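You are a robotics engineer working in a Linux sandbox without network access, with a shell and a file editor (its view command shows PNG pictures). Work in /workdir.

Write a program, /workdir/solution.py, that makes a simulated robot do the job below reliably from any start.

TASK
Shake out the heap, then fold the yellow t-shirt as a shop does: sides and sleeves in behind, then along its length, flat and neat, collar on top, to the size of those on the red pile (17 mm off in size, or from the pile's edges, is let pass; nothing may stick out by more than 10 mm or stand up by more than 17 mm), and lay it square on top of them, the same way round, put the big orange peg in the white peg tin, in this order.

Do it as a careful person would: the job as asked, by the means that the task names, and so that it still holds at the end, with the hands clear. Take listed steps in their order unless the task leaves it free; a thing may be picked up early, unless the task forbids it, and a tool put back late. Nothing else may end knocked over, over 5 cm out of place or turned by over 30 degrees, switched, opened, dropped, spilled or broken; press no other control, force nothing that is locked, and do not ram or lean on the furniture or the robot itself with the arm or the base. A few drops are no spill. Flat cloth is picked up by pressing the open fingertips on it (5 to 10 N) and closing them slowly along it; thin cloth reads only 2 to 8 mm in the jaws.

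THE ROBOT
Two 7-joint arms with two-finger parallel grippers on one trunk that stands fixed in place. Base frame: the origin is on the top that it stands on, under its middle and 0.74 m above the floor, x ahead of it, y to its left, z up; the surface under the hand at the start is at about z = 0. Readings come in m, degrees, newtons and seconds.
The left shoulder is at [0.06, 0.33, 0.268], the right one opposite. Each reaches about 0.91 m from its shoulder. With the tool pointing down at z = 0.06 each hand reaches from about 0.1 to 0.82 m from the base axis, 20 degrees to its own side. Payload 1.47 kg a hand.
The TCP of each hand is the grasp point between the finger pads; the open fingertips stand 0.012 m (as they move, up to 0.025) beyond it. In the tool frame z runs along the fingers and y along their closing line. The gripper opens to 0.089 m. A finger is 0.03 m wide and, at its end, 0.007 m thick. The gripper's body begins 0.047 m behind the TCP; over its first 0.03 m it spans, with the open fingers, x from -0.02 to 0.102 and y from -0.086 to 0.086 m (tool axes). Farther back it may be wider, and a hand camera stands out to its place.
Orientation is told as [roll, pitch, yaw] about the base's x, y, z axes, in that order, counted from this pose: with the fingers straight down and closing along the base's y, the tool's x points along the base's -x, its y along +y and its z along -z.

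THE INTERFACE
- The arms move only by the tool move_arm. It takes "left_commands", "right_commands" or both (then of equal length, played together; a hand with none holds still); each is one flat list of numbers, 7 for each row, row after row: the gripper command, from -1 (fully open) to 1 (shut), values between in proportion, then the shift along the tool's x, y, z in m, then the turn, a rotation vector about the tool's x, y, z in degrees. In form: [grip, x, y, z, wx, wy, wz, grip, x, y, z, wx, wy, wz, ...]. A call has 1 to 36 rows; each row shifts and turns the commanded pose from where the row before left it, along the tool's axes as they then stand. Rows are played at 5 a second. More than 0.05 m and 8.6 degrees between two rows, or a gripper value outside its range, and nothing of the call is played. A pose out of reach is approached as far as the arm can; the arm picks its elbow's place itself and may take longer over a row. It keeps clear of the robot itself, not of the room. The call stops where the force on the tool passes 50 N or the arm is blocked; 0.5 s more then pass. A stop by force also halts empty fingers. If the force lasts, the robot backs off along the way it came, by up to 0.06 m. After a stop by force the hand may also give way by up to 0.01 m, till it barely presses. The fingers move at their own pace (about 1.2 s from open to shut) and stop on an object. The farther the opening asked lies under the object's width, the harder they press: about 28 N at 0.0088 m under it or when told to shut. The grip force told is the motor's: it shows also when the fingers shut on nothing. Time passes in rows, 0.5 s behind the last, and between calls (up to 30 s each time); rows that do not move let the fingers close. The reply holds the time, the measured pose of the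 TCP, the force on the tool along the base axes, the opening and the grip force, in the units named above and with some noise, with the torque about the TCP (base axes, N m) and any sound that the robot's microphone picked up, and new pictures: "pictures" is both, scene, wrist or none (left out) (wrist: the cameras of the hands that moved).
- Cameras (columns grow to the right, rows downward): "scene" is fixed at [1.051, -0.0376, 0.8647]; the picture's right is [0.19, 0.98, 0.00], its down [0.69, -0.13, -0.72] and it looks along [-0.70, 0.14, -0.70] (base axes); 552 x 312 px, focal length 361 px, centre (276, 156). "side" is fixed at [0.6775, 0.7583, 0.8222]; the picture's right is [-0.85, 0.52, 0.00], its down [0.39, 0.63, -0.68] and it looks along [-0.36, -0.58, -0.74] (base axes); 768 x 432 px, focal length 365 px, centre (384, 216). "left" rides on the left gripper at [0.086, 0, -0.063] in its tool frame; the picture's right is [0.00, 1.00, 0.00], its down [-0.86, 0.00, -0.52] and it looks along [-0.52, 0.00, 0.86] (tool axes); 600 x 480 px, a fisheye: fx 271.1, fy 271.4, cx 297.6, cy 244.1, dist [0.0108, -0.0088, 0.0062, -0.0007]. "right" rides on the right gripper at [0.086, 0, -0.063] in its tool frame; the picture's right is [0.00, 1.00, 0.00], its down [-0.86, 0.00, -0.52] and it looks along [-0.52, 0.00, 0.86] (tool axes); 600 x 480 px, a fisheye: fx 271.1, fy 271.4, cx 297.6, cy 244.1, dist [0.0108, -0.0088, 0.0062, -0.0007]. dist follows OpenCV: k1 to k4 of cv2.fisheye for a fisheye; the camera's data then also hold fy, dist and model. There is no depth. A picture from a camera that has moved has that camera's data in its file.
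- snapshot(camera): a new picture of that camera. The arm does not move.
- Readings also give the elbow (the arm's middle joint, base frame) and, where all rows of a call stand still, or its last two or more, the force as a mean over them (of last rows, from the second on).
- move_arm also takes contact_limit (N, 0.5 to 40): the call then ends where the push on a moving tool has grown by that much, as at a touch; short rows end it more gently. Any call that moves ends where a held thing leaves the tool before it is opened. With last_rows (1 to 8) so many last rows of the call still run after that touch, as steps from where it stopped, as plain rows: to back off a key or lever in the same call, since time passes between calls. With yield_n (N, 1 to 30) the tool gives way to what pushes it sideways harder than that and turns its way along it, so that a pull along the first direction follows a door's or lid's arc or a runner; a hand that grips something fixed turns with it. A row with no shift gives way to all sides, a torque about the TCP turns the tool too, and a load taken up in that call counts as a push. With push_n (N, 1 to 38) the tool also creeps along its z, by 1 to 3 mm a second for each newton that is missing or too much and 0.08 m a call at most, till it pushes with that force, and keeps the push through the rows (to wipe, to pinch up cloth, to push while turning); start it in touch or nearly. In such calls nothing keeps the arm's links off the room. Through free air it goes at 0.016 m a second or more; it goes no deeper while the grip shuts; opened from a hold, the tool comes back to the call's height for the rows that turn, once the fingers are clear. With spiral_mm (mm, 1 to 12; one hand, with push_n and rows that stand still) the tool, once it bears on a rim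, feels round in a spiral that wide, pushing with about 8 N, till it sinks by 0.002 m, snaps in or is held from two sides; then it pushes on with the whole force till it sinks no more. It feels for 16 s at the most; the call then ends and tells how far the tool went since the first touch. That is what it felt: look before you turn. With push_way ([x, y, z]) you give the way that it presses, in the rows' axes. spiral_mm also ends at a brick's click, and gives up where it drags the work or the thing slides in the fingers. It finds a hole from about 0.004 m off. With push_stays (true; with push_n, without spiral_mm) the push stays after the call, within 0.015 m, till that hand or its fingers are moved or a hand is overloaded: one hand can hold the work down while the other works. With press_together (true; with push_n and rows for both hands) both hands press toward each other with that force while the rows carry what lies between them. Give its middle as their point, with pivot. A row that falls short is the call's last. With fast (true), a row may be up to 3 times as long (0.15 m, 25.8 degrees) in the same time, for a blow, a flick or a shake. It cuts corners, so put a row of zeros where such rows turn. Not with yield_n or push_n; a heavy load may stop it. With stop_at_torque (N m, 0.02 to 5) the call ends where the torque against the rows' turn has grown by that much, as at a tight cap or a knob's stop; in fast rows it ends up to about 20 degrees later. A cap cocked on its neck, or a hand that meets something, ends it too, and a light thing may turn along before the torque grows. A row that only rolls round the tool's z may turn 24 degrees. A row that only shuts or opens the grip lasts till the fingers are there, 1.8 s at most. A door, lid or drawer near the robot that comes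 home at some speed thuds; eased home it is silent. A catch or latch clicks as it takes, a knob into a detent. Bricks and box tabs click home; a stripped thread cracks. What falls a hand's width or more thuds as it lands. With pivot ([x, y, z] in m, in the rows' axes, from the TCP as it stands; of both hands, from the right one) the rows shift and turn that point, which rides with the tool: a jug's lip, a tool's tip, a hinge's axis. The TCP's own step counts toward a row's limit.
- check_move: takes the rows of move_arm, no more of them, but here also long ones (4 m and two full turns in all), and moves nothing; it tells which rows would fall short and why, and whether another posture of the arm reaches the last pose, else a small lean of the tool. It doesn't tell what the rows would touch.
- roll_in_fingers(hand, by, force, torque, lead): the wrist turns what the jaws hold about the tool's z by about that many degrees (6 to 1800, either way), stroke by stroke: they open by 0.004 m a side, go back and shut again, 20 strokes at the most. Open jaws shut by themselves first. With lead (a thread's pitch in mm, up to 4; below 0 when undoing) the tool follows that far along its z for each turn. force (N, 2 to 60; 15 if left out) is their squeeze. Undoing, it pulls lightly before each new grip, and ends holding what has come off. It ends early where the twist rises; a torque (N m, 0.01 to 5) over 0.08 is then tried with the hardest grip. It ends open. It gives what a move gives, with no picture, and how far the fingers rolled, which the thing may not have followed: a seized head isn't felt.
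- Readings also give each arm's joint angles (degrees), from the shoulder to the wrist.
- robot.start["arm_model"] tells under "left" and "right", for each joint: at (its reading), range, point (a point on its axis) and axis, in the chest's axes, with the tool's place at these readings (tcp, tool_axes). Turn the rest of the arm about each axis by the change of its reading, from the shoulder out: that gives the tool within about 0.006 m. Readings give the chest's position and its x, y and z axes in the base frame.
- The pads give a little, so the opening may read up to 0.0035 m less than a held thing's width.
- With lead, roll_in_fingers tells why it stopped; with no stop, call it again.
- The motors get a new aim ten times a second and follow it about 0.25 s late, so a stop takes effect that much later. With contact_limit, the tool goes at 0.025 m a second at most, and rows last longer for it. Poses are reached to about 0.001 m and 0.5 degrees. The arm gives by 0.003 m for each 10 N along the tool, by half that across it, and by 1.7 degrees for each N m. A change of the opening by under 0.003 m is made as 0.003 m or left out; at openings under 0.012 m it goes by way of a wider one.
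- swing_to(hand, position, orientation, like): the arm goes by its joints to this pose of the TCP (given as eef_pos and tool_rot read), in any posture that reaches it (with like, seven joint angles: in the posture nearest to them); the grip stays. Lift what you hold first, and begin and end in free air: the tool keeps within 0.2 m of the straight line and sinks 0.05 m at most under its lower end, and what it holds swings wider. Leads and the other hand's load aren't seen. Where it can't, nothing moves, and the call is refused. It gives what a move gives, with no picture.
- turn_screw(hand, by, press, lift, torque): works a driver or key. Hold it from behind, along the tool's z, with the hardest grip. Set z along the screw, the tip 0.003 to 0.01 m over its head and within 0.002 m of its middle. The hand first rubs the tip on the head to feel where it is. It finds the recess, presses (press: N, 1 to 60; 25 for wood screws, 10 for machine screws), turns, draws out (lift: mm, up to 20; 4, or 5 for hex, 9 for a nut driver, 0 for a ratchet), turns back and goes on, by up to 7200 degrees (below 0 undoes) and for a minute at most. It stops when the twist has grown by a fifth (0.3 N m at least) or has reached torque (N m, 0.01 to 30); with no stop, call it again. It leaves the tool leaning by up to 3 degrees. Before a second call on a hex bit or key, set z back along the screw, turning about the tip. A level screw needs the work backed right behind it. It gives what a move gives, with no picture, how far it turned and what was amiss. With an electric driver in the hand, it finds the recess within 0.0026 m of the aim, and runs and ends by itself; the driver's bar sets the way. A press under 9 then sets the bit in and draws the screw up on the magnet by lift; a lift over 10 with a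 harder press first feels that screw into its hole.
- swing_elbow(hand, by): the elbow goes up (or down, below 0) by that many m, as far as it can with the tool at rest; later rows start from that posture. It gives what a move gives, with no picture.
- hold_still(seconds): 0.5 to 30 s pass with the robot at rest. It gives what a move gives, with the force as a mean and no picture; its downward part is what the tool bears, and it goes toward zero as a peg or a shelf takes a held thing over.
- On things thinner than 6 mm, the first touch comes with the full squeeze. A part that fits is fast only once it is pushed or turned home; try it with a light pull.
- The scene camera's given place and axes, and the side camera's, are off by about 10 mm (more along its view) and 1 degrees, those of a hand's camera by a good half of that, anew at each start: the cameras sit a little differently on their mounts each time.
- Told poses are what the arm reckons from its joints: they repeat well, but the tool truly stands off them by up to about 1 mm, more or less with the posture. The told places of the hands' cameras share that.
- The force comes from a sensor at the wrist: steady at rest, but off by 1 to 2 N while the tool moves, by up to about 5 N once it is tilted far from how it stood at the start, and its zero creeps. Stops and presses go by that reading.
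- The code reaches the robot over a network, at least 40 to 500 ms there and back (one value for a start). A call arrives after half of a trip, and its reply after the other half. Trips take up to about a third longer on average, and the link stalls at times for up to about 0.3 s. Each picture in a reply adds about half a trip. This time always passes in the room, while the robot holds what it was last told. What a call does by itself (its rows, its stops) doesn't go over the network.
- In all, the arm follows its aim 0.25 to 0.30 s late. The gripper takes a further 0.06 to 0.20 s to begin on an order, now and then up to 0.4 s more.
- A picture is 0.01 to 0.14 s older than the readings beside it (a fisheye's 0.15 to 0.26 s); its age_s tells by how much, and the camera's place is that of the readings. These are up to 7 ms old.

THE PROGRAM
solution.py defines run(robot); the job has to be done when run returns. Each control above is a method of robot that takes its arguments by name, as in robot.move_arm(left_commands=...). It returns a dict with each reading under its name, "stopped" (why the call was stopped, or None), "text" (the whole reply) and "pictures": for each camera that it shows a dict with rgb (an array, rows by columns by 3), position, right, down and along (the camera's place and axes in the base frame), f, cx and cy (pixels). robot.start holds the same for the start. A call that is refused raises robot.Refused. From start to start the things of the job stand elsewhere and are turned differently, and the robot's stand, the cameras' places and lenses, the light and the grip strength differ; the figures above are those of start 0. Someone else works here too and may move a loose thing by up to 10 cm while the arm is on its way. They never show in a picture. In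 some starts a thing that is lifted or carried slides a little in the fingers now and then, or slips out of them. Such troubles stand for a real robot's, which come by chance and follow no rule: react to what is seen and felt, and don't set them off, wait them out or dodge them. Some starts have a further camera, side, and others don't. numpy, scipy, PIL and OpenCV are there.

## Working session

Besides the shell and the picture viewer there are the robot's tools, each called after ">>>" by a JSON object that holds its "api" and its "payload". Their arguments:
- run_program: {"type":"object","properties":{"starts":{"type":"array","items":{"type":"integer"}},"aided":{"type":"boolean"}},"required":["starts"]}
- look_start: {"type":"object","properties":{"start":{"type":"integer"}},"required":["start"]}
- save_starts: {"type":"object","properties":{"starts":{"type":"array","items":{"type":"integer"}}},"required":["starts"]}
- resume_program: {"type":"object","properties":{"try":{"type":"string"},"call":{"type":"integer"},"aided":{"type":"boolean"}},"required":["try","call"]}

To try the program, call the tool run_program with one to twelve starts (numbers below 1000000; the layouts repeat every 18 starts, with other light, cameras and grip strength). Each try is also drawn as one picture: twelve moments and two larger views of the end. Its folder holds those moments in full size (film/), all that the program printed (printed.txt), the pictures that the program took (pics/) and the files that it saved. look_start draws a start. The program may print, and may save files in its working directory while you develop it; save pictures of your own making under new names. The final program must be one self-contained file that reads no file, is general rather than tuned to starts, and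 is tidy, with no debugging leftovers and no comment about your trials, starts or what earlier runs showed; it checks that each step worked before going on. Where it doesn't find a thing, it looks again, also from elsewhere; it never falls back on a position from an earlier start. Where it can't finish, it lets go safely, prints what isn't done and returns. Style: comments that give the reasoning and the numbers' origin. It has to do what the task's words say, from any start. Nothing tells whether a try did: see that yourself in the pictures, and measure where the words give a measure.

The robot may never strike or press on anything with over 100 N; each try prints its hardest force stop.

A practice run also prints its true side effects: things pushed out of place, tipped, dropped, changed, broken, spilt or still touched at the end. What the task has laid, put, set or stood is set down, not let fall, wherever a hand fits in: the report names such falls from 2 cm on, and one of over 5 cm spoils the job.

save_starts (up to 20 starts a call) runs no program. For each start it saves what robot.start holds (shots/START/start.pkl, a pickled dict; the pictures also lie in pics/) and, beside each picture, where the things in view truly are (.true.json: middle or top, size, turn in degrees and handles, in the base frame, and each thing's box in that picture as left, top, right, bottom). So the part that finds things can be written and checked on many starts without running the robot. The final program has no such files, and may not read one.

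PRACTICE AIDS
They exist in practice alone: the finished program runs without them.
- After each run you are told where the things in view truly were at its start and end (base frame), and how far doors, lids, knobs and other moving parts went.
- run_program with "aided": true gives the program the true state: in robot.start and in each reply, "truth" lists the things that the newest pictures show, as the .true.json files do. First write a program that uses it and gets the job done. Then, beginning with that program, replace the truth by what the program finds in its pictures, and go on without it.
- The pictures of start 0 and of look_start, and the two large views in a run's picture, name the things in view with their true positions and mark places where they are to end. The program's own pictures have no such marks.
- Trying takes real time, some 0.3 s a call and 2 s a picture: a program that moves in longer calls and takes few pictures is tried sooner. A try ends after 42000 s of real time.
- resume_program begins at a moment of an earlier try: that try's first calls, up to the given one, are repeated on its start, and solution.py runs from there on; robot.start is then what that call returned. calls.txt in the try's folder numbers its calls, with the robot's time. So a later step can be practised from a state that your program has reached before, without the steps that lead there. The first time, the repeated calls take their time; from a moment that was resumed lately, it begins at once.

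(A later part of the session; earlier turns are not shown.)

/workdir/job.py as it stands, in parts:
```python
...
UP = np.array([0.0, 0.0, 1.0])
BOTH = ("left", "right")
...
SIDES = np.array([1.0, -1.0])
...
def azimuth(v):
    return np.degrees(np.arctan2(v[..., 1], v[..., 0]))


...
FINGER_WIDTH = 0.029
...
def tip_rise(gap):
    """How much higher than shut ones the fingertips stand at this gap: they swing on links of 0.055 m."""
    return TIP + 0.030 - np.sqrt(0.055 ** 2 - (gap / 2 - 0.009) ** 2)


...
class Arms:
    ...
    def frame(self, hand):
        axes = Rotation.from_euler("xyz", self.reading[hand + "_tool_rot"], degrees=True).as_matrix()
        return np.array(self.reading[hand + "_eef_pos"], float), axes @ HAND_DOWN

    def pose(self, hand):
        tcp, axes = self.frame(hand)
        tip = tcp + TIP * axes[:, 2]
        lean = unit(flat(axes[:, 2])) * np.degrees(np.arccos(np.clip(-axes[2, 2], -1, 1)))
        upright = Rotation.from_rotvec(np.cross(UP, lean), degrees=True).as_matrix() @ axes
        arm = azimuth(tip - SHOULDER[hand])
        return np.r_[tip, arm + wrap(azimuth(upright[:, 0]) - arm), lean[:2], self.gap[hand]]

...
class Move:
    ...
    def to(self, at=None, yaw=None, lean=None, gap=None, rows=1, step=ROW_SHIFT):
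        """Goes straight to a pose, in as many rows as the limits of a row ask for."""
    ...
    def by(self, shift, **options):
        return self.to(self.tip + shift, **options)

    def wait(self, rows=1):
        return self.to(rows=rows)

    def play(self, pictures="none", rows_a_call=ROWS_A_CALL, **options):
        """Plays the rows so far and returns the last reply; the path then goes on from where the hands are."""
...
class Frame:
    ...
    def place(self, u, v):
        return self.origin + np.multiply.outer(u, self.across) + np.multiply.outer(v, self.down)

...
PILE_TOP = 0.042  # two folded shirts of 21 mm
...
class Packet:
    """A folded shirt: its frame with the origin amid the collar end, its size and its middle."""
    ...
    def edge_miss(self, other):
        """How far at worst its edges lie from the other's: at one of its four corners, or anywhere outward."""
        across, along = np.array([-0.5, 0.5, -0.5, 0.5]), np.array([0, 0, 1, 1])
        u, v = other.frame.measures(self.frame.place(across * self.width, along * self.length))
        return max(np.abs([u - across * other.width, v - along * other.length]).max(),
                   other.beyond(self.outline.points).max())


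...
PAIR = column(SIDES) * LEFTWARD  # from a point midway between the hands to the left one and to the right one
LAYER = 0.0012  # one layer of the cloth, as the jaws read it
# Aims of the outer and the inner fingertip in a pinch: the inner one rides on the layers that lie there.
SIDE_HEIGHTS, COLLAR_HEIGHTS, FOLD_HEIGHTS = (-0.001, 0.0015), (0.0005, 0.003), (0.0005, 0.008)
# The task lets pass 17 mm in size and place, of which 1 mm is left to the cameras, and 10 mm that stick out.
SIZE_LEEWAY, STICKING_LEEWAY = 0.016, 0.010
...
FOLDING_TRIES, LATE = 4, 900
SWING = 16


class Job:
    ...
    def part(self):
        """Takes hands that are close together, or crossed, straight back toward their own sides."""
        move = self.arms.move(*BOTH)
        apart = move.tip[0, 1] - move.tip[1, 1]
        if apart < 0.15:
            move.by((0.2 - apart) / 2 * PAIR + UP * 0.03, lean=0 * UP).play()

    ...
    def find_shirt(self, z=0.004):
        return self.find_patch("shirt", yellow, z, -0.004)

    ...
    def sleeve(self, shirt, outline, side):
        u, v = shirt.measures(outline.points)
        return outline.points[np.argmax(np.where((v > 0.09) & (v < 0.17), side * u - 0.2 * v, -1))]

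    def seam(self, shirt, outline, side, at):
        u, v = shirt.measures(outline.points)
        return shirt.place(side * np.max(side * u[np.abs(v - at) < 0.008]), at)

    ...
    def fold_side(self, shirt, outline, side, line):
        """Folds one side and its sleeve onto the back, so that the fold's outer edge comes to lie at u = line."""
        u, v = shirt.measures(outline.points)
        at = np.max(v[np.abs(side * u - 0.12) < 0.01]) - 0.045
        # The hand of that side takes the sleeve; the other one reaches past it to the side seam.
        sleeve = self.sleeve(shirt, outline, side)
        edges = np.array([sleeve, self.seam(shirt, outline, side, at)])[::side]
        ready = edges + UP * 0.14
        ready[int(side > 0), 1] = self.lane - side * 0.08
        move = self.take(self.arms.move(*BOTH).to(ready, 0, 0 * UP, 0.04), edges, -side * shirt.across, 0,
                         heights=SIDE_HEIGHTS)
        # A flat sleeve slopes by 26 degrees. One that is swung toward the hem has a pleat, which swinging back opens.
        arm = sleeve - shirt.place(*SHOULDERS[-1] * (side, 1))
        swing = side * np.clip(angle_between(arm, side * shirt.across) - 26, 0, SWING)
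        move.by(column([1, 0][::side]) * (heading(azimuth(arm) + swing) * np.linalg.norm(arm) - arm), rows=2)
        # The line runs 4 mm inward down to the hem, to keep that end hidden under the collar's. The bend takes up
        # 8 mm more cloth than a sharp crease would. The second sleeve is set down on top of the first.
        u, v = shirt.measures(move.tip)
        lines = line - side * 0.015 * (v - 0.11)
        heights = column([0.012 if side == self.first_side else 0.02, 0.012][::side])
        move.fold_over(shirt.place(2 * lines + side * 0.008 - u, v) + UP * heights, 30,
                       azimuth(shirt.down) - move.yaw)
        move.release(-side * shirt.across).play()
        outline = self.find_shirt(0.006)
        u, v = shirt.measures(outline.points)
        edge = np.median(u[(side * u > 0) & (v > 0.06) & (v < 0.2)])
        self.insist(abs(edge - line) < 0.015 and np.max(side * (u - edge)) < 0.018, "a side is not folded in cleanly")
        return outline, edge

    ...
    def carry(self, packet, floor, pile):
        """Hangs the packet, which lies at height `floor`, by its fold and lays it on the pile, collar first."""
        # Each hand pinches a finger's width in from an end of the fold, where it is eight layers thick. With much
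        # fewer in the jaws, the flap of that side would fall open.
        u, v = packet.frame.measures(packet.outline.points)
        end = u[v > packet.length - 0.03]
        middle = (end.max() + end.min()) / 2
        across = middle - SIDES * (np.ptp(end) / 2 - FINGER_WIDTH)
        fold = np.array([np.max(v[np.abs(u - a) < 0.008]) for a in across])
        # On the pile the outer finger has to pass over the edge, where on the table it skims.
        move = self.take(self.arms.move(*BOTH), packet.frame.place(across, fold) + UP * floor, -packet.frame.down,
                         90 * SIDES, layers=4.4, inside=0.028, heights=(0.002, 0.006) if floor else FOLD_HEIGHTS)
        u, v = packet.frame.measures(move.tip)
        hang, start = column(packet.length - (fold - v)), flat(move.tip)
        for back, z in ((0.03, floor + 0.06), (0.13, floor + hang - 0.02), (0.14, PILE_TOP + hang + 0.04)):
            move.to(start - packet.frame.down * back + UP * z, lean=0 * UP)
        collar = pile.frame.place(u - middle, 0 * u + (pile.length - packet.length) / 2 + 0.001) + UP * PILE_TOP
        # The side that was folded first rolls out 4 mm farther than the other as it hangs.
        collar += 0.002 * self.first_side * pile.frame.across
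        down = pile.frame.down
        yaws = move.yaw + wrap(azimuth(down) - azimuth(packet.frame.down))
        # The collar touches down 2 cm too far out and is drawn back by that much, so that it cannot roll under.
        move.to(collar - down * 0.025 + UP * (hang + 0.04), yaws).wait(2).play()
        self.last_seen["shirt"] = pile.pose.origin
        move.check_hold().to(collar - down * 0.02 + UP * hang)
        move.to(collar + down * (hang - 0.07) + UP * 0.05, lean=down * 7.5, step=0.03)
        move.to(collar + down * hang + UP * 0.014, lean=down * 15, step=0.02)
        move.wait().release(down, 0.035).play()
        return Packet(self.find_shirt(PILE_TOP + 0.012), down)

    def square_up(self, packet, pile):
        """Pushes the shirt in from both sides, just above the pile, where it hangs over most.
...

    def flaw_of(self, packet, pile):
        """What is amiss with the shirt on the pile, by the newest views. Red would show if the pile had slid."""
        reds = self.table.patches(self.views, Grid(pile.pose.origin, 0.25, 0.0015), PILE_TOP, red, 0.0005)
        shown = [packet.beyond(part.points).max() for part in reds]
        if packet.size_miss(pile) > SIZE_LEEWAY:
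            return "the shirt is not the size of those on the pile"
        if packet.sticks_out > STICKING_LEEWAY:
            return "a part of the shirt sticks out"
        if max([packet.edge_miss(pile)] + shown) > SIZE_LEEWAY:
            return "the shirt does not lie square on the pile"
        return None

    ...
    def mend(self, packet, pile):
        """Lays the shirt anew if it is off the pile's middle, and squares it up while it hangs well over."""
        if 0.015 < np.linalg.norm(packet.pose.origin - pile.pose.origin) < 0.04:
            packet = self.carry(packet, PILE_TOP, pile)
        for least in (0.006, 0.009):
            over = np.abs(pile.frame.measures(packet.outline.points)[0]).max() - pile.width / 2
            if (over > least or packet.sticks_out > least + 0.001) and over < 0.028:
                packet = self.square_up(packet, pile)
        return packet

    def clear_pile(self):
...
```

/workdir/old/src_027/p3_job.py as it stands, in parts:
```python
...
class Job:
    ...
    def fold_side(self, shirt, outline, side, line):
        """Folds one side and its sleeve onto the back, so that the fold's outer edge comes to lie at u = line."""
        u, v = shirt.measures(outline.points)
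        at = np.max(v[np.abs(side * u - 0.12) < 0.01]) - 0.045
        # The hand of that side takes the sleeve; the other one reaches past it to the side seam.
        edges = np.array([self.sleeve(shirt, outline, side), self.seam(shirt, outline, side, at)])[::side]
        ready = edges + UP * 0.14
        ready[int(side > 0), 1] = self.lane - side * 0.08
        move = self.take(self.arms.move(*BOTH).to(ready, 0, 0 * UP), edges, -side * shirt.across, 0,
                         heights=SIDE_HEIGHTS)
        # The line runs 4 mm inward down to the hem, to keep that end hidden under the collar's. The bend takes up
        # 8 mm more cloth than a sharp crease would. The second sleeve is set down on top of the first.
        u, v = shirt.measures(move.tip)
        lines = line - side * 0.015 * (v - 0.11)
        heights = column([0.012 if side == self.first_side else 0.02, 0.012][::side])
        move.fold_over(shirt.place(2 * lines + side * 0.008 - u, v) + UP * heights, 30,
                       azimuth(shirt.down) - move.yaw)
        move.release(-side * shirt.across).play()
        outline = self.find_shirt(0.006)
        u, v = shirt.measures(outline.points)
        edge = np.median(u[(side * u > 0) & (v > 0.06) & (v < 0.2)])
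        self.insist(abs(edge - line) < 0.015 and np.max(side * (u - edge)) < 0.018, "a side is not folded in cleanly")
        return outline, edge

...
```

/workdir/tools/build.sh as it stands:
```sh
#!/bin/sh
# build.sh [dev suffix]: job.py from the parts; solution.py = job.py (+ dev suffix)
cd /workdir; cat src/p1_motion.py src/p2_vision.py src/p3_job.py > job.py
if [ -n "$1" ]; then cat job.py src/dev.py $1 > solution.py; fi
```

View /workdir/view/a.png

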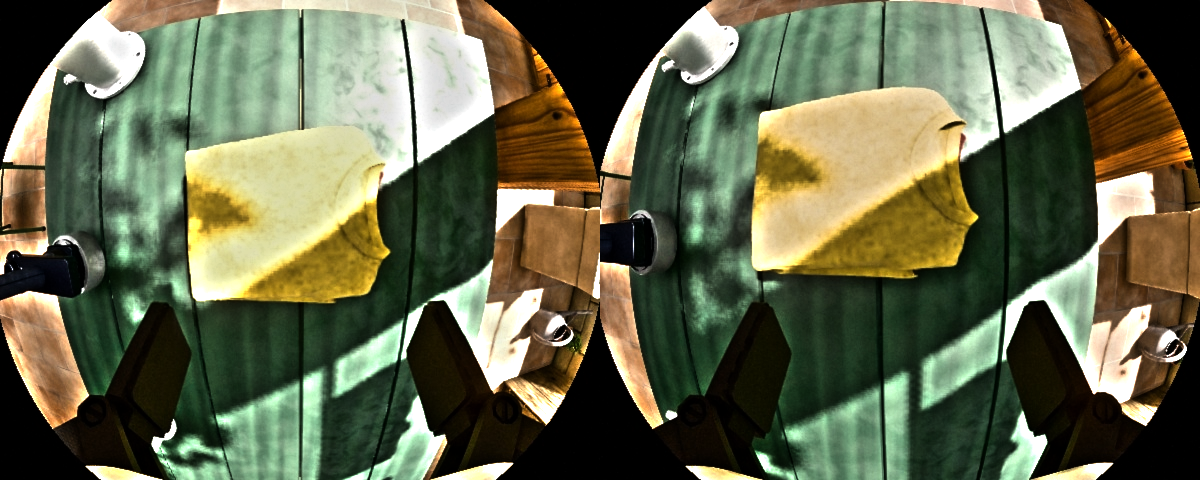

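```bash
cd /workdir; python3 - <<'E'
p='src/p3_job.py'; s=open(p).read()
def rep(a,b):
    global s
    assert s.count(a)==1,(s.count(a),a); s=s.replace(a,b)
rep("SWING = 16\n","")
rep("""        sleeve = self.sleeve(shirt, outline, side)
        edges = np.array([sleeve, self.seam(shirt, outline, side, at)])[::side]
""","""        edges = np.array([self.sleeve(shirt, outline, side), self.seam(shirt, outline, side, at)])[::side]
""")
a=s.index("        # A flat sleeve slopes by 26 degrees."); b=s.index("        # The line runs 4 mm inward down")
s=s[:a]+s[b:]
rep("LAYER = 0.0012  # one layer of the cloth, as the jaws read it\n","""LAYER = 0.0012  # one layer of the cloth, as the jaws read it
HANDS_APART = 0.118  # at the least; back to back, their bodies touch at 0.11
""")
rep("across = middle - SIDES * (np.ptp(end) / 2 - FINGER_WIDTH)","across = middle - SIDES * max(np.ptp(end) / 2 - FINGER_WIDTH, HANDS_APART / 2)")
rep('''    def flaw_of(self, packet, pile):''','''    def pat_flat(self, packet):
        """Presses the shirt down over its sleeves, whose rumples would else have it stand about 6 mm higher."""
        down, gap = packet.frame.down, 0.035
        spots = [packet.frame.place(u - SIDES * HANDS_APART / 2, np.full(2, v)) + UP * PILE_TOP
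                 for u, v in ((-0.02, 0.09), (0.02, 0.09), (0.034, 0.11), (-0.034, 0.11))]
        self.part()
        move = self.arms.move(*BOTH).to(spots[0] + UP * 0.1, azimuth(-down) + 90 * SIDES, 0 * UP, gap)
        for spot in spots:
            # Squeezed to 14 mm, the layers push back with a few newtons.
            move.to(spot + UP * 0.05).to(spot + UP * 0.024).to(spot + UP * (0.014 - tip_rise(gap))).wait().play()
            move.to(spot + UP * 0.05)
        move.by(UP * 0.05).play()
        return Packet(self.find_shirt(PILE_TOP + 0.012), down)

    def flaw_of(self, packet, pile):''')
rep('''        """Lays the shirt anew if it is off the pile's middle, and squares it up while it hangs well over."""
        if 0.015 < np.linalg.norm(packet.pose.origin - pile.pose.origin) < 0.04:
''','''        """Lays the shirt anew if it is off the pile's middle, squares it up while it hangs well over, and pats it."""
        off = np.linalg.norm(packet.pose.origin - pile.pose.origin)
        if packet.edge_miss(pile) > SIZE_LEEWAY and 0.01 < off < 0.04:
''')
rep('''                packet = self.square_up(packet, pile)
        return packet
''','''                packet = self.square_up(packet, pile)
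        return self.pat_flat(packet)
''')
open(p,'w').write(s)
E
sh tools/build.sh; diff old/src_027/p3_job.py src/p3_job.py; awk 'length>120' job.py; cat tools/mock5.py | head -70
```

```text
9a10
> HANDS_APART = 0.118  # at the least; back to back, their bodies touch at 0.11
31a33
>         self.peg_line = np.zeros((0, 3))  # points along the peg
81a84
>             self.peg_line = peg[0] + column(np.linspace(-0.5, 0.5, 15)) * PEG_LENGTH * peg[1]
148c151
<     def find_patch(self, name, colour, z):
---
>     def find_patch(self, name, colour, z, beyond):
150c153
<             found = self.table.patches(views, grid, z, colour, 0.008, beyond=-0.004 if name == "shirt" else 0.01)
---
>             found = self.table.patches(views, grid, z, colour, 0.008, beyond=beyond)
155c158
<         return self.find_patch("shirt", yellow, z)
---
>         return self.find_patch("shirt", yellow, z, -0.004)
169c172
<         # Cloth on the table is pinched farther in where the outer finger would come down on the pile.
---
>         # Cloth on the table is pinched farther in where the outer finger would come down on the pile or the peg.
171,172c174,176
<             hemmed_in = (self.pile.beyond(edges - 0.02 * inward) < 0.02) & (edges[:, 2] < PILE_TOP / 2)
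<             edges = edges + 0.01 * inward * column(hemmed_in)
---
>             finger = edges - 0.02 * inward
>             room = np.minimum(self.pile.beyond(finger), cKDTree(self.peg_line).query(finger)[0])
>             edges = edges + 0.01 * inward * column((room < 0.02) & (edges[:, 2] < PILE_TOP / 2))
365c369
<         move = self.take(self.arms.move(*BOTH).to(ready, 0, 0 * UP), edges, -side * shirt.across, 0,
---
>         move = self.take(self.arms.move(*BOTH).to(ready, 0, 0 * UP, 0.04), edges, -side * shirt.across, 0,
412,413c416,419
<             return Packet(self.find_patch("pile", yellow, PILE_TOP + 0.012), unit(self.pile_home.down + heading(180)))
<         self.pile = Packet(self.find_patch("pile", red, PILE_TOP - 0.005), rim=PILE_RIM)
---
>             # The sunlit floor is yellowish too, and at this height it shows up to 2 cm inside the table's edge.
>             outline = self.find_patch("pile", yellow, PILE_TOP + 0.012, -0.02)
>             return Packet(outline, unit(self.pile_home.down + heading(180)))
>         self.pile = Packet(self.find_patch("pile", red, PILE_TOP - 0.005, 0.01), rim=PILE_RIM)
475c481
<         across = middle - SIDES * (np.ptp(end) / 2 - FINGER_WIDTH)
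---
>         across = middle - SIDES * max(np.ptp(end) / 2 - FINGER_WIDTH, HANDS_APART / 2)
514a521,534
>     def pat_flat(self, packet):
>         """Presses the shirt down over its sleeves, whose rumples would else have it stand about 6 mm higher."""
>         down, gap = packet.frame.down, 0.035
>         spots = [packet.frame.place(u - SIDES * HANDS_APART / 2, np.full(2, v)) + UP * PILE_TOP
>                  for u, v in ((-0.02, 0.09), (0.02, 0.09), (0.034, 0.11), (-0.034, 0.11))]
>         self.part()
>         move = self.arms.move(*BOTH).to(spots[0] + UP * 0.1, azimuth(-down) + 90 * SIDES, 0 * UP, gap)
>         for spot in spots:
>             # Squeezed to 14 mm, the layers push back with a few newtons.
>             move.to(spot + UP * 0.05).to(spot + UP * 0.024).to(spot + UP * (0.014 - tip_rise(gap))).wait().play()
>             move.to(spot + UP * 0.05)
>         move.by(UP * 0.05).play()
>         return Packet(self.find_shirt(PILE_TOP + 0.012), down)
> 
540,541c560,562
<         """Lays the shirt anew if it is off the pile's middle, and squares it up while it hangs well over."""
<         if 0.015 < np.linalg.norm(packet.pose.origin - pile.pose.origin) < 0.04:
---
>         """Lays the shirt anew if it is off the pile's middle, squares it up while it hangs well over, and pats it."""
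>         off = np.linalg.norm(packet.pose.origin - pile.pose.origin)
>         if packet.edge_miss(pile) > SIZE_LEEWAY and 0.01 < off < 0.04:
547c568
<         return packet
---
>         return self.pat_flat(packet)
"""kinematic mock of the whole job"""
import sys,io,contextlib,types,traceback; sys.path.insert(0,'/workdir/tools'); sys.path.insert(0,'/workdir')
from mock import *
Mock.hold_still=lambda s,seconds:s.out(1); Mock.swing_elbow=lambda s,hand,by:s.out(2)
for n in map(int,sys.argv[1:]):
    G_={'START':n}; exec(open('/workdir/job.py').read()+'\nimport sys,traceback\n'+open('/workdir/exp/dry.py').read().split('def attempt')[0].replace('.385','.42').replace('.24, .128','.229, .133'),G_); J=types.SimpleNamespace(**G_)
    T=lay(n%18); heap=np.array(T['yellow t-shirt']['centre']); peg=np.array(T['big orange peg']['centre']); P=T['folded red t-shirt']; tin=J.flat(peg)+[.08,-.13,0]
    m=Mock(n); j=J.Job(m)
    for k,h in enumerate(J.BOTH): j.arms.swing(h,np.array([0.36,0.28*J.SIDES[k],0.275]),140*J.SIDES[k],10*J.heading(140*J.SIDES[k]))
    j.table=types.SimpleNamespace(patches=lambda *a:[],far_edge=round((heap[0]+0.12-0.03)/0.05)*0.05+0.03); j.lane=max(-.165,np.clip(0,peg[1]+0.28,P['centre'][1]-0.375))
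    J.Job.look=lambda j,m:(m.wait(2).play(),[])[1]
    J.Job.holding=lambda j:[h for h in J.BOTH if j.arms.gap[h]<.02]
    _st=J.stance
    def st(h,e,i):
        r=_st(h,e,i); sk=J.wrap(J.azimuth(r[0])-J.azimuth(i))
        if abs(sk)>1 or np.linalg.norm(r[1]) or not J.SPAN[0]<J.span(h,e+i*.02,r[1]+r[0]*7)<J.SPAN[1]: print('   stance',h,e.round(2),'skew %.0f'%sk,r[1].round(),'span %.3f'%J.span(h,e+i*.02,r[1]+r[0]*7),file=sys.stderr)
        return r
    G_['stance']=st
    def find_pile(j,covered=False):
        j.views_of(np.array(P['centre'])); d=-J.heading(P['yaw']+90); j.pile=J.Packet(J.poly(J.Frame(np.array(P['centre'])-d*0.11,d),J.PACK)); return j.pile
    J.Job.find_pile=find_pile; _p=J.Job.push
    def push(j,pile,l,along,aside=0,turn=0):
        c=_p(j,pile,l,along,aside,turn); P['centre']=c; P['yaw']+=np.clip(turn,-np.degrees(abs(along)/.3),np.degrees(abs(along)/.3)); print('   push',l,c.round(3),round(P['yaw']+90),file=sys.stderr); return c
    J.Job.push=push
    sh=J.Frame([min(0.625,j.table.far_edge-0.012)-0.44,j.lane,0],J.heading(0)); k=[0]
    def find_shirt(z=0):
        c=j.last_seen.get('shirt',np.array([0.4,j.lane,0])); j.views_of(c); who=sys._getframe(1).f_code.co_name
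        f=J.Frame([sh.origin[0],c[1],0],sh.down)
        if who=='find_flat': return J.poly(f,J.FULL)
        if who=='fold_side' and not k[0]:
            k[0]=1; o=J.poly(f,J.FULL); o.points[:,1]=c[1]+j.first_side*np.minimum(j.first_side*(o.points[:,1]-c[1]),0.087); return o
        if who=='fold_side': return J.poly(f,J.STRIP)
        d=-sh.down if who in('fold_length','stack') else -J.heading(P['yaw']+90); return J.poly(J.Frame(c-d*0.11,d),J.PACK)
    j.find_shirt=find_shirt; j.views_of(sh.place(0,0.2)); print('==',n,'lane %.2f'%j.lane,file=sys.stderr)
    def spread():
        j.shake(*J.poly(J.Frame(heap-[0.05,0,0],J.heading(0)),[(0,0),(.08,0),(.08,.1)]).farthest_corner(J.heading(-72))); j.views_of(sh.place(0,0.2))
        o=J.poly(J.Frame([0.4,j.lane-0.22,0],J.heading(90)),[(0,0),(.05,0),(.05,.44)]); j.lay_by_ends(o.farthest_corner(J.heading(75)),o.farthest_corner(J.heading(-90))); j.views_of(sh.place(0,0.2))
        if j.lane<0: j.shake(np.array([0.27,j.lane-0.22,0]),J.heading(60)); j.views_of(sh.place(0,0.2))
        j.lay_by_hem(J.poly(J.Frame([0.58-.42,j.lane,0],J.heading(0)),J.FULL),np.array([[0.58,j.lane+.16,0],[0.58,j.lane-.16,0]]),J.heading(180)); j.views_of(sh.place(0,0.2))
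        return sh,J.poly(sh,J.FULL)
    j.spread=spread; j.roomy_side=-1 if j.lane<0 else 1
    j.fold_and_stack(); pile=j.find_pile()
    j.carry(pile,J.PILE_TOP,pile); j.square_up(pile,pile); j.stacked=False; j.return_pile()
    G_['find_tin']=lambda *a:tin; G_['find_peg']=lambda *a:(J.flat(peg),J.heading(T['big orange peg']['yaw'])); hp=iter([0,1]); G_['holds_peg']=lambda *a:next(hp)
    j.last_seen.update(peg=J.flat(peg),tin=tin); j.put_peg_away(); j.let_go()
    print('   clock',round(m.st['clock']),'calls',m.n,file=sys.stderr)
```

```bash
cd /workdir; timeout 560 python3 tools/mock5.py 6 10 12 17 2>&1 | tail -50
```

```text
== 6 lane 0.12
   stance right [0.56 0.28 0.  ] skew 15 [24.  6. -0.] span 0.624
   stance left [0.19 0.19 0.  ] skew 0 [-0. 10.  0.] span 0.151
   push False [0.36 0.34 0.  ] 0
   stance left [0.24 0.4  0.04] skew 0 [  0. -10.  -0.] span 0.148
   push False [0.356 0.661 0.   ] -2
   clock 422 calls 188
== 10 lane 0.10
   stance left [0.26 0.33 0.  ] skew 0 [-5. -0.  0.] span 0.154
   stance left [0.26 0.33 0.  ] skew 0 [-5.  0. -0.] span 0.154
   stance right [0.5  0.26 0.  ] skew 0 [15. -0.  0.] span 0.635
   stance left [0.14 0.17 0.  ] skew 0 [ 0. 15. -0.] span 0.168
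   push True [0.33  0.646 0.   ] 0
   push False [0.33  0.324 0.   ] 0
   stance left [0.21 0.39 0.04] skew 0 [  0. -20.  -0.] span 0.149
   push False [0.246 0.645 0.   ] 0
   push True [0.164 0.645 0.   ] 0
   clock 446 calls 200
== 12 lane -0.17
   stance right [ 0.27 -0.38  0.  ] skew 0 [-4.  3.  0.] span 0.165
   stance left [ 0.56 -0.33  0.  ] skew -30 [ 26. -15.  -0.] span 0.624
   stance right [ 0.19 -0.24  0.  ] skew 0 [ -0. -20.   0.] span 0.152
   push True [0.343 0.206 0.   ] 13
   push False [0.36  0.059 0.   ] 0
   push False [0.306 0.196 0.   ] 13
   clock 466 calls 206
== 17 lane 0.15
   stance right [0.56 0.31 0.  ] skew 15 [29.  8. -0.] span 0.633
   stance left [0.19 0.22 0.  ] skew 0 [ 0. 15. -0.] span 0.148
   push False [0.359 0.372 0.   ] 0
   stance left [0.24 0.44 0.04] skew 0 [ 0. -5. -0.] span 0.150
   push False [0.287 0.617 0.   ] 29
   clock 416 calls 184
```

```bash
cd /workdir; sed -n 1,300p src/p2_vision.py
```

```text
# ---------------------------------------------------------------------------------------------------------
# Seeing. Pictures are redrawn as maps of a level plane. What lies at that height is at the same place in all
# of them and what stands above it is not, so the part that all maps agree on is a thing's outline there.
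# ---------------------------------------------------------------------------------------------------------

CAMERA_AT = np.array([0.086, 0.0, -0.063])  # the hand camera's place and axes in the tool frame
CAMERA_AXES = np.array([[0, 1, 0], [-0.856, 0, -0.517], [-0.517, 0, 0.856]]).T


class Grid:
    """A map of the table around a centre, with +x up and +y to the left."""

    def __init__(self, centre, half, cell):
        self.cell, self.corner = cell, np.asarray(centre[:2], float) + half
        self.shape = tuple(int(2 * h / cell) for h in np.broadcast_to(half, 2))

    def points(self, z):
        rows, columns = np.indices(self.shape, dtype=np.float32)
        x, y = self.corner[0] - self.cell * rows, self.corner[1] - self.cell * columns
        return np.stack([x, y, 0 * x + z], axis=-1).astype(np.float32)

    def places(self, pixels):
        return flat(self.corner - self.cell * np.asarray(pixels, float)[..., ::-1])

    def pixels(self, places):
        return ((self.corner - places[..., :2]) / self.cell)[..., ::-1]


class View:
    """A hand camera's picture, with its errors taken out.

    They are seven numbers: the shift and the turn by which the camera sits off its told place, and its red cast.
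    """

    def __init__(self, picture, opening, errors):
        self.picture, self.opening = picture, opening
        told = np.array([picture["right"], picture["down"], picture["along"]], float).T
        self.at = np.array(picture["position"], float) + told @ errors[:3]
        self.axes = told @ Rotation.from_rotvec(errors[3:6]).as_matrix()
        # Clipped highlights have lost their colour, so the balance fades out toward white.
        self.rgb = np.dstack([np.interp(level, [0, 190, 255], [0, 190 * np.exp(errors[6] * share), 255])
                              for level, share in zip(cv2.split(picture["rgb"]), (-0.5, 0, 0.5))]).astype(np.uint8)
        # Usable is the lens's circle above the gripper's body, less the two fingers and their links.
        self.clear = np.zeros(picture["rgb"].shape[:2], np.uint8)
        cv2.circle(self.clear, (int(picture["cx"]), int(picture["cy"])), 285, 1, -1)
        self.clear[405:] = 0
        end = TIP + 0.006 - tip_rise(opening)
        finger = ((-0.008, end), (0.014, end), (-0.008, -0.035), (0.04, -0.035), (0.06, -0.06))
        for side in SIDES:
            box = np.array([(x, side * (opening / 2 + y), z) for x in (-0.022, 0.022) for y, z in finger])
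            shape = self.lens((box - CAMERA_AT) @ CAMERA_AXES).astype(np.int32)
            cv2.fillConvexPoly(self.clear, cv2.convexHull(shape), 0)

    def lens(self, rays):
        """OpenCV's fisheye model; rays more than 80 degrees off the axis go outside the picture."""
        picture, k = self.picture, self.picture["dist"]
        radius = np.hypot(rays[..., 0], rays[..., 1]) + 1e-9
        angle = np.arctan2(radius, rays[..., 2])
        bent = angle * np.polyval([k[3], k[2], k[1], k[0], 1], angle ** 2)
        scale = np.where(angle < 1.4, bent, 10) / radius
        return np.stack([picture["cx"] + picture["f"] * rays[..., 0] * scale,
                         picture["cy"] + picture["fy"] * rays[..., 1] * scale], axis=-1).astype(np.float32)

    def pixels(self, places):
        return self.lens((places - self.at.astype(np.float32)) @ self.axes.astype(np.float32))

    def onto(self, grid, z):
        """The map of the plane at height z, and where it is seen no flatter than about 25 degrees."""
        places = grid.points(z)
        pixels = self.pixels(places)
        seen = cv2.remap(self.clear, pixels, None, cv2.INTER_NEAREST) > 0
        seen &= np.linalg.norm(places - self.at.astype(np.float32), axis=-1) < 2.3 * (self.at[2] - z)
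        return cv2.remap(self.rgb, pixels, None, cv2.INTER_LINEAR), seen


def hsv(rgb):
    """Hue in degrees, saturation and value from 0 to 1, after the picture's grain is smoothed away."""
    return cv2.split(cv2.cvtColor(cv2.GaussianBlur(rgb, (0, 0), 0.7).astype(np.float32) / 255, cv2.COLOR_RGB2HSV))


# The hues' limits lie between neighbours: pile 0 to 11, peg 12 to 30, shirt 37 to 49, table 87 to 159.
def yellow(hue, saturation, value):
    """Sunlight turns the shirt pale and pinkish. Glare on the planks is paler and greener; their shade, olive."""
    least = np.interp(value, [0.45, 0.8, 1.0], [0.45, 0.17, 0.12]) + np.interp(hue, [48, 64], [0, 0.07])
    reddest = np.where((value > 0.8) & (saturation < 0.45), 26, 33)
    return (hue > reddest) & (hue < np.where(value > 0.95, 64, 56)) & (value > 0.18) & (saturation > least)


def green(hue, saturation, _):
    return (hue > 70) & (hue < 170) & (saturation > 0.04)


def red(hue, saturation, value):
    return ((hue < 15) | (hue > 335)) & (saturation > 0.3) & (value > 0.18)


def orange(hue, saturation, value):
    return (hue > 8) & (hue < 33) & (saturation > np.interp(value, [0.7, 0.95], [0.38, 0.22])) & (value > 0.18)


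def cloth_or_planks(hue, saturation, _):
    """None of what the tin shows: it is white, grey or brown in its own shade, and orange round the peg."""
    return ((hue < 8) | (hue > 40)) & (saturation > np.where(hue > 90, 0.15, 0.45))


def neither_shirt_nor_table(hue, saturation, value):
    return ((hue < 28) | (hue > 172)) & (saturation > 0.4) & (value > 0.18)


def morph(mask, operation, radius):
    kernel = cv2.getStructuringElement(cv2.MORPH_ELLIPSE, (2 * radius + 1, 2 * radius + 1))
    return cv2.morphologyEx(mask.astype(np.uint8), operation, kernel) > 0


def smooth(image, seen, sigma):
    """Blurs the seen part of a map without drawing in the rest."""
    weight = seen.astype(np.float32)
    return cv2.GaussianBlur(image * weight, (0, 0), sigma) / (cv2.GaussianBlur(weight, (0, 0), sigma) + 1e-6)


def bleached(colours, seen, plain):
    """Where an overexposed view shows the sunlit shirt as cream or white, which are also the colours of glare.

    That is so at the cells which another view shows `plain` yellow, and these tell how pale it may be elsewhere.
    """
    hue, saturation, value = colours
    clipped = seen & (value > 0.95) & ((hue > 33) & (hue < 70) | (saturation < 0.04))
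    known = saturation[clipped & morph(plain, cv2.MORPH_ERODE, 4)]
    palest = max(0.04, 0.75 * np.percentile(known, 20)) if known.size > 200 else 1
    return clipped & (plain | (saturation > palest))


def agreement(views, grid, z, colour):
    """For each cell, the share of the views that show it in this colour, among those that see it."""
    maps, seen = zip(*(view.onto(grid, z) for view in views))
    maps = [hsv(rgb) for rgb in maps]
    votes = np.array([colour(*colours) & part for colours, part in zip(maps, seen)])
    if colour is yellow:
        votes |= [bleached(colours, part, votes.any(axis=0)) for colours, part in zip(maps, seen)]
    return votes.sum(axis=0) / np.maximum(np.sum(seen, axis=0), 1)


def colour_cast(views, grid):
    """How much redder than blue a camera shows the planks, which in white light have as much of each."""
    colours = np.concatenate([rgb[seen] for rgb, seen in (view.onto(grid, 0.0) for view in views)])
    colours = colours[(colours.min(axis=1) > 20) & (colours.argmax(axis=1) > 0)]
    # The planks' own glare and shade make up a part of what they show, so only 0.8 of it is blamed on the camera.
    return np.clip(0.8 * (np.median(np.log(colours[:, 0] / colours[:, 2])) + 0.03), -0.5, 0.5)


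def grain_map(view, grid, blur, stride):
    """Where a view shows the planks, their grain, its slope, and how it drifts as the camera shifts and turns."""
    rgb, seen = view.onto(grid, 0.0)
    seen &= morph(morph(green(*hsv(rgb)), cv2.MORPH_CLOSE, 3), cv2.MORPH_ERODE, 3)
    grain = np.log(rgb[..., 1].astype(np.float32) + 12)
    grain = smooth(grain, seen, blur) - smooth(grain, seen, 2.5 * blur)
    grain /= np.sqrt(smooth(grain ** 2, seen, 5 * blur) + 1e-4)
    slope = -np.dstack(np.gradient(grain)) / grid.cell
    some = np.s_[::stride, ::stride]
    rays = grid.points(0.0)[some][..., None, :] - view.at
    normals = np.eye(3)[:2] - UP * np.swapaxes(rays[..., :2] / rays[..., 2:], -1, -2)
    drift = np.concatenate([normals @ view.axes, np.cross(rays, normals) @ view.axes], axis=-1)
    return morph(seen, cv2.MORPH_ERODE, int(blur) + 1)[some], grain[some], slope[some], drift


def camera_errors(views, centre):
    """A camera's errors, as View takes them: those at which the table's grain matches in all its views.

    The told place is some 5 mm and 0.5 degrees off, and twice as far along the view, which would cost 10 mm on
    the table. This is a Gauss-Newton fit from coarse to fine, on maps freed of shading, with a weak prior.
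    """
    grid = Grid(centre, np.array([0.30, 0.36]), 0.002)
    prior = 10 * np.diag(np.array([0.005, 0.005, 0.012, 0.01, 0.01, 0.01]) ** -2)
    errors = np.r_[np.zeros(6), colour_cast(views, grid)]
    for blur, stride in ((4, 3), (4, 3), (2.5, 2), (2.5, 2), (1.5, 2), (1.5, 2), (1, 2), (1, 1)):
        maps = [grain_map(View(view.picture, view.opening, errors), grid, blur, stride) for view in views]
        effects, misses = [], []
        for (seen, grain, slope, drift), (seen2, grain2, slope2, drift2) in itertools.combinations(maps, 2):
            both = seen & seen2
            effects.append(np.einsum("ni,nik->nk", (slope + slope2)[both] / 2, (drift - drift2)[both]))
            misses.append((grain - grain2)[both])
        effects, misses = np.concatenate(effects), np.concatenate(misses)
        weighted = effects.T / (1 + (misses / 0.8) ** 2)
        errors[:6] += np.linalg.solve(weighted @ effects + prior, 1.5 * weighted @ misses - prior @ errors[:6])
    return errors


def polyline(corners, spacing):
    """Evenly spaced points along the straight pieces between the corners."""
    corners = np.asarray(corners, float)
    length = np.r_[0, np.cumsum(np.linalg.norm(np.diff(corners, axis=0), axis=1))]
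    steps = np.linspace(0, length[-1], max(2, round(length[-1] / spacing) + 1))
    return np.column_stack([np.interp(steps, length, values) for values in corners.T])


class Outline:
    """The edge of a patch on a map, as points 2 mm apart that run anticlockwise."""

    SPACING = 0.002

    def __init__(self, contour, grid):
        points = grid.places(contour[:, 0])
        points = ndimage.gaussian_filter1d(points, 1.5, axis=0, mode="wrap")
        points = polyline(np.vstack([points, points[:1]]), self.SPACING)[:-1]
        slices = np.cross(points, np.roll(points, -1, axis=0))[:, 2] / 2
        self.centre = slices @ (points + np.roll(points, -1, axis=0)) / 3 / slices.sum()
        self.area = abs(slices.sum())
        self.points = points if slices.sum() > 0 else points[::-1]
        self.normals = unit(np.cross(np.roll(self.points, -3, axis=0) - np.roll(self.points, 3, axis=0), UP))
        self.tree = cKDTree(self.points)

    def distance(self, places):
        return self.tree.query(places)[0]

    def nearest(self, places):
        return self.points[self.tree.query(places)[1]]

    def stretch(self, start, end):
        """The straight line along the points from one index to another, and how far they lie off it on average."""
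        points = np.roll(self.points, -start, axis=0)[:(end - start) % len(self.points)]
        line = Frame(points.mean(axis=0), points[len(points) // 2:].mean(axis=0) - points.mean(axis=0))
        return line, np.abs(line.measures(points)[0]).mean()

    def corners(self, leg=0.03):
        """The outward corners as (place, inward direction, turn), judged over legs of this length; at least one."""
        k = round(leg / self.SPACING)
        before = unit(self.points - np.roll(self.points, k, axis=0))
        after = unit(np.roll(self.points, -k, axis=0) - self.points)
        turn = wrap(azimuth(after) - azimuth(before))
        peaks = (turn >= min(45, turn.max())) & (turn == ndimage.maximum_filter1d(turn, 2 * k + 1, mode="wrap"))
        return [(self.points[i], unit(after[i] - before[i]), turn[i]) for i in np.flatnonzero(peaks)]

    def farthest_corner(self, way):
        """The corner that lies farthest along `way`; a right angle counts for 2 cm more than a blunt one."""
        return max(self.corners(), key=lambda corner: corner[0] @ way + 0.02 * min(corner[2], 90) / 45)[:2]

    def corner_opposite(self, place):
        return max(self.corners(), key=lambda corner: np.linalg.norm(corner[0] - place))[:2]

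    def box(self):
        """The smallest rectangle round it, as its centre, its long axis, its length and its width."""
        corners = flat(cv2.boxPoints(cv2.minAreaRect(self.points[:, :2].astype(np.float32))))
        short, long = sorted([corners[1] - corners[0], corners[2] - corners[1]], key=np.linalg.norm)
        return corners.mean(axis=0), unit(long), np.linalg.norm(long), np.linalg.norm(short)

    def fit(self, model, frame):
        """Slides a frame till the model's (u, v) points lie on the outline; returns it and their misses."""
        for _ in range(15):
            places = frame.place(*model.T)
            miss, nearest = self.tree.query(places)
            normals, pivot = self.normals[nearest], places.mean(axis=0)
            effects = np.column_stack([normals[:, :2], np.cross(places - pivot, normals)[:, 2]])
            weighted = effects.T / (1 + (miss / 0.005) ** 2)
            errors = np.sum((self.points[nearest] - places) * normals, axis=1)
            change = np.linalg.solve(weighted @ effects + np.diag([0.1, 0.1, 0.001]), weighted @ errors)
            turn = Rotation.from_rotvec(UP * change[2])
            frame = Frame(pivot + turn.apply(frame.origin - pivot) + flat(change), turn.apply(frame.down))
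        return frame, self.distance(frame.place(*model.T))


def outlines(mask, grid, least_area):
    """The patches of a mask, largest first."""
    contours, _ = cv2.findContours(mask.astype(np.uint8), cv2.RETR_EXTERNAL, cv2.CHAIN_APPROX_NONE)
    found = [Outline(c, grid) for c in contours if cv2.contourArea(c) * grid.cell ** 2 > least_area]
    return sorted(found, key=lambda outline: -outline.area)


class Frame:
    """A shirt's own measures: v runs from the collar's points down its length, u across it."""

    def __init__(self, origin, down):
        self.origin, self.down = flat(origin), unit(flat(down))
        self.across = np.cross(UP, self.down)

    def place(self, u, v):
        return self.origin + np.multiply.outer(u, self.across) + np.multiply.outer(v, self.down)

    def measures(self, places):
        return (places - self.origin) @ self.across, (places - self.origin) @ self.down


class Table:
    """The top's outline: the hull of the green planks, which also spans their sunlit and covered parts."""

    def __init__(self, views):
        grid = Grid([0.4, 0.0], np.array([0.55, 1.1]), 0.004)
        planks = morph(agreement(views, grid, 0.0, green) > 0.6, cv2.MORPH_CLOSE, 3)
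        found = outlines(morph(planks, cv2.MORPH_OPEN, 2), grid, 0.2)
        if not found:
            raise Setback("the table is not in sight")
        self.corners = flat(cv2.boxPoints(cv2.minAreaRect(found[0].points[:, :2].astype(np.float32))))
        self.far_edge = np.sort(self.corners[:, 0])[2]

    def patches(self, views, grid, z, colour, least_area, share=0.85, beyond=0.0):
        """The outlines of one colour at height z, leaving out the floor and the wood past the table's edge."""
        top = np.zeros(grid.shape, np.uint8)
        corners = self.corners + np.sign(self.corners - self.corners.mean(axis=0)) * beyond
        cv2.fillConvexPoly(top, grid.pixels(corners).round().astype(np.int32), 1)
        mask = (agreement(views, grid, z, colour) > share) & (top > 0)
```

```bash
cd /workdir; cp job.py solution.py; cp -r src old/src_029; python3 -c "import ast;ast.parse(open('solution.py').read())"
```

```text
(no output)
```

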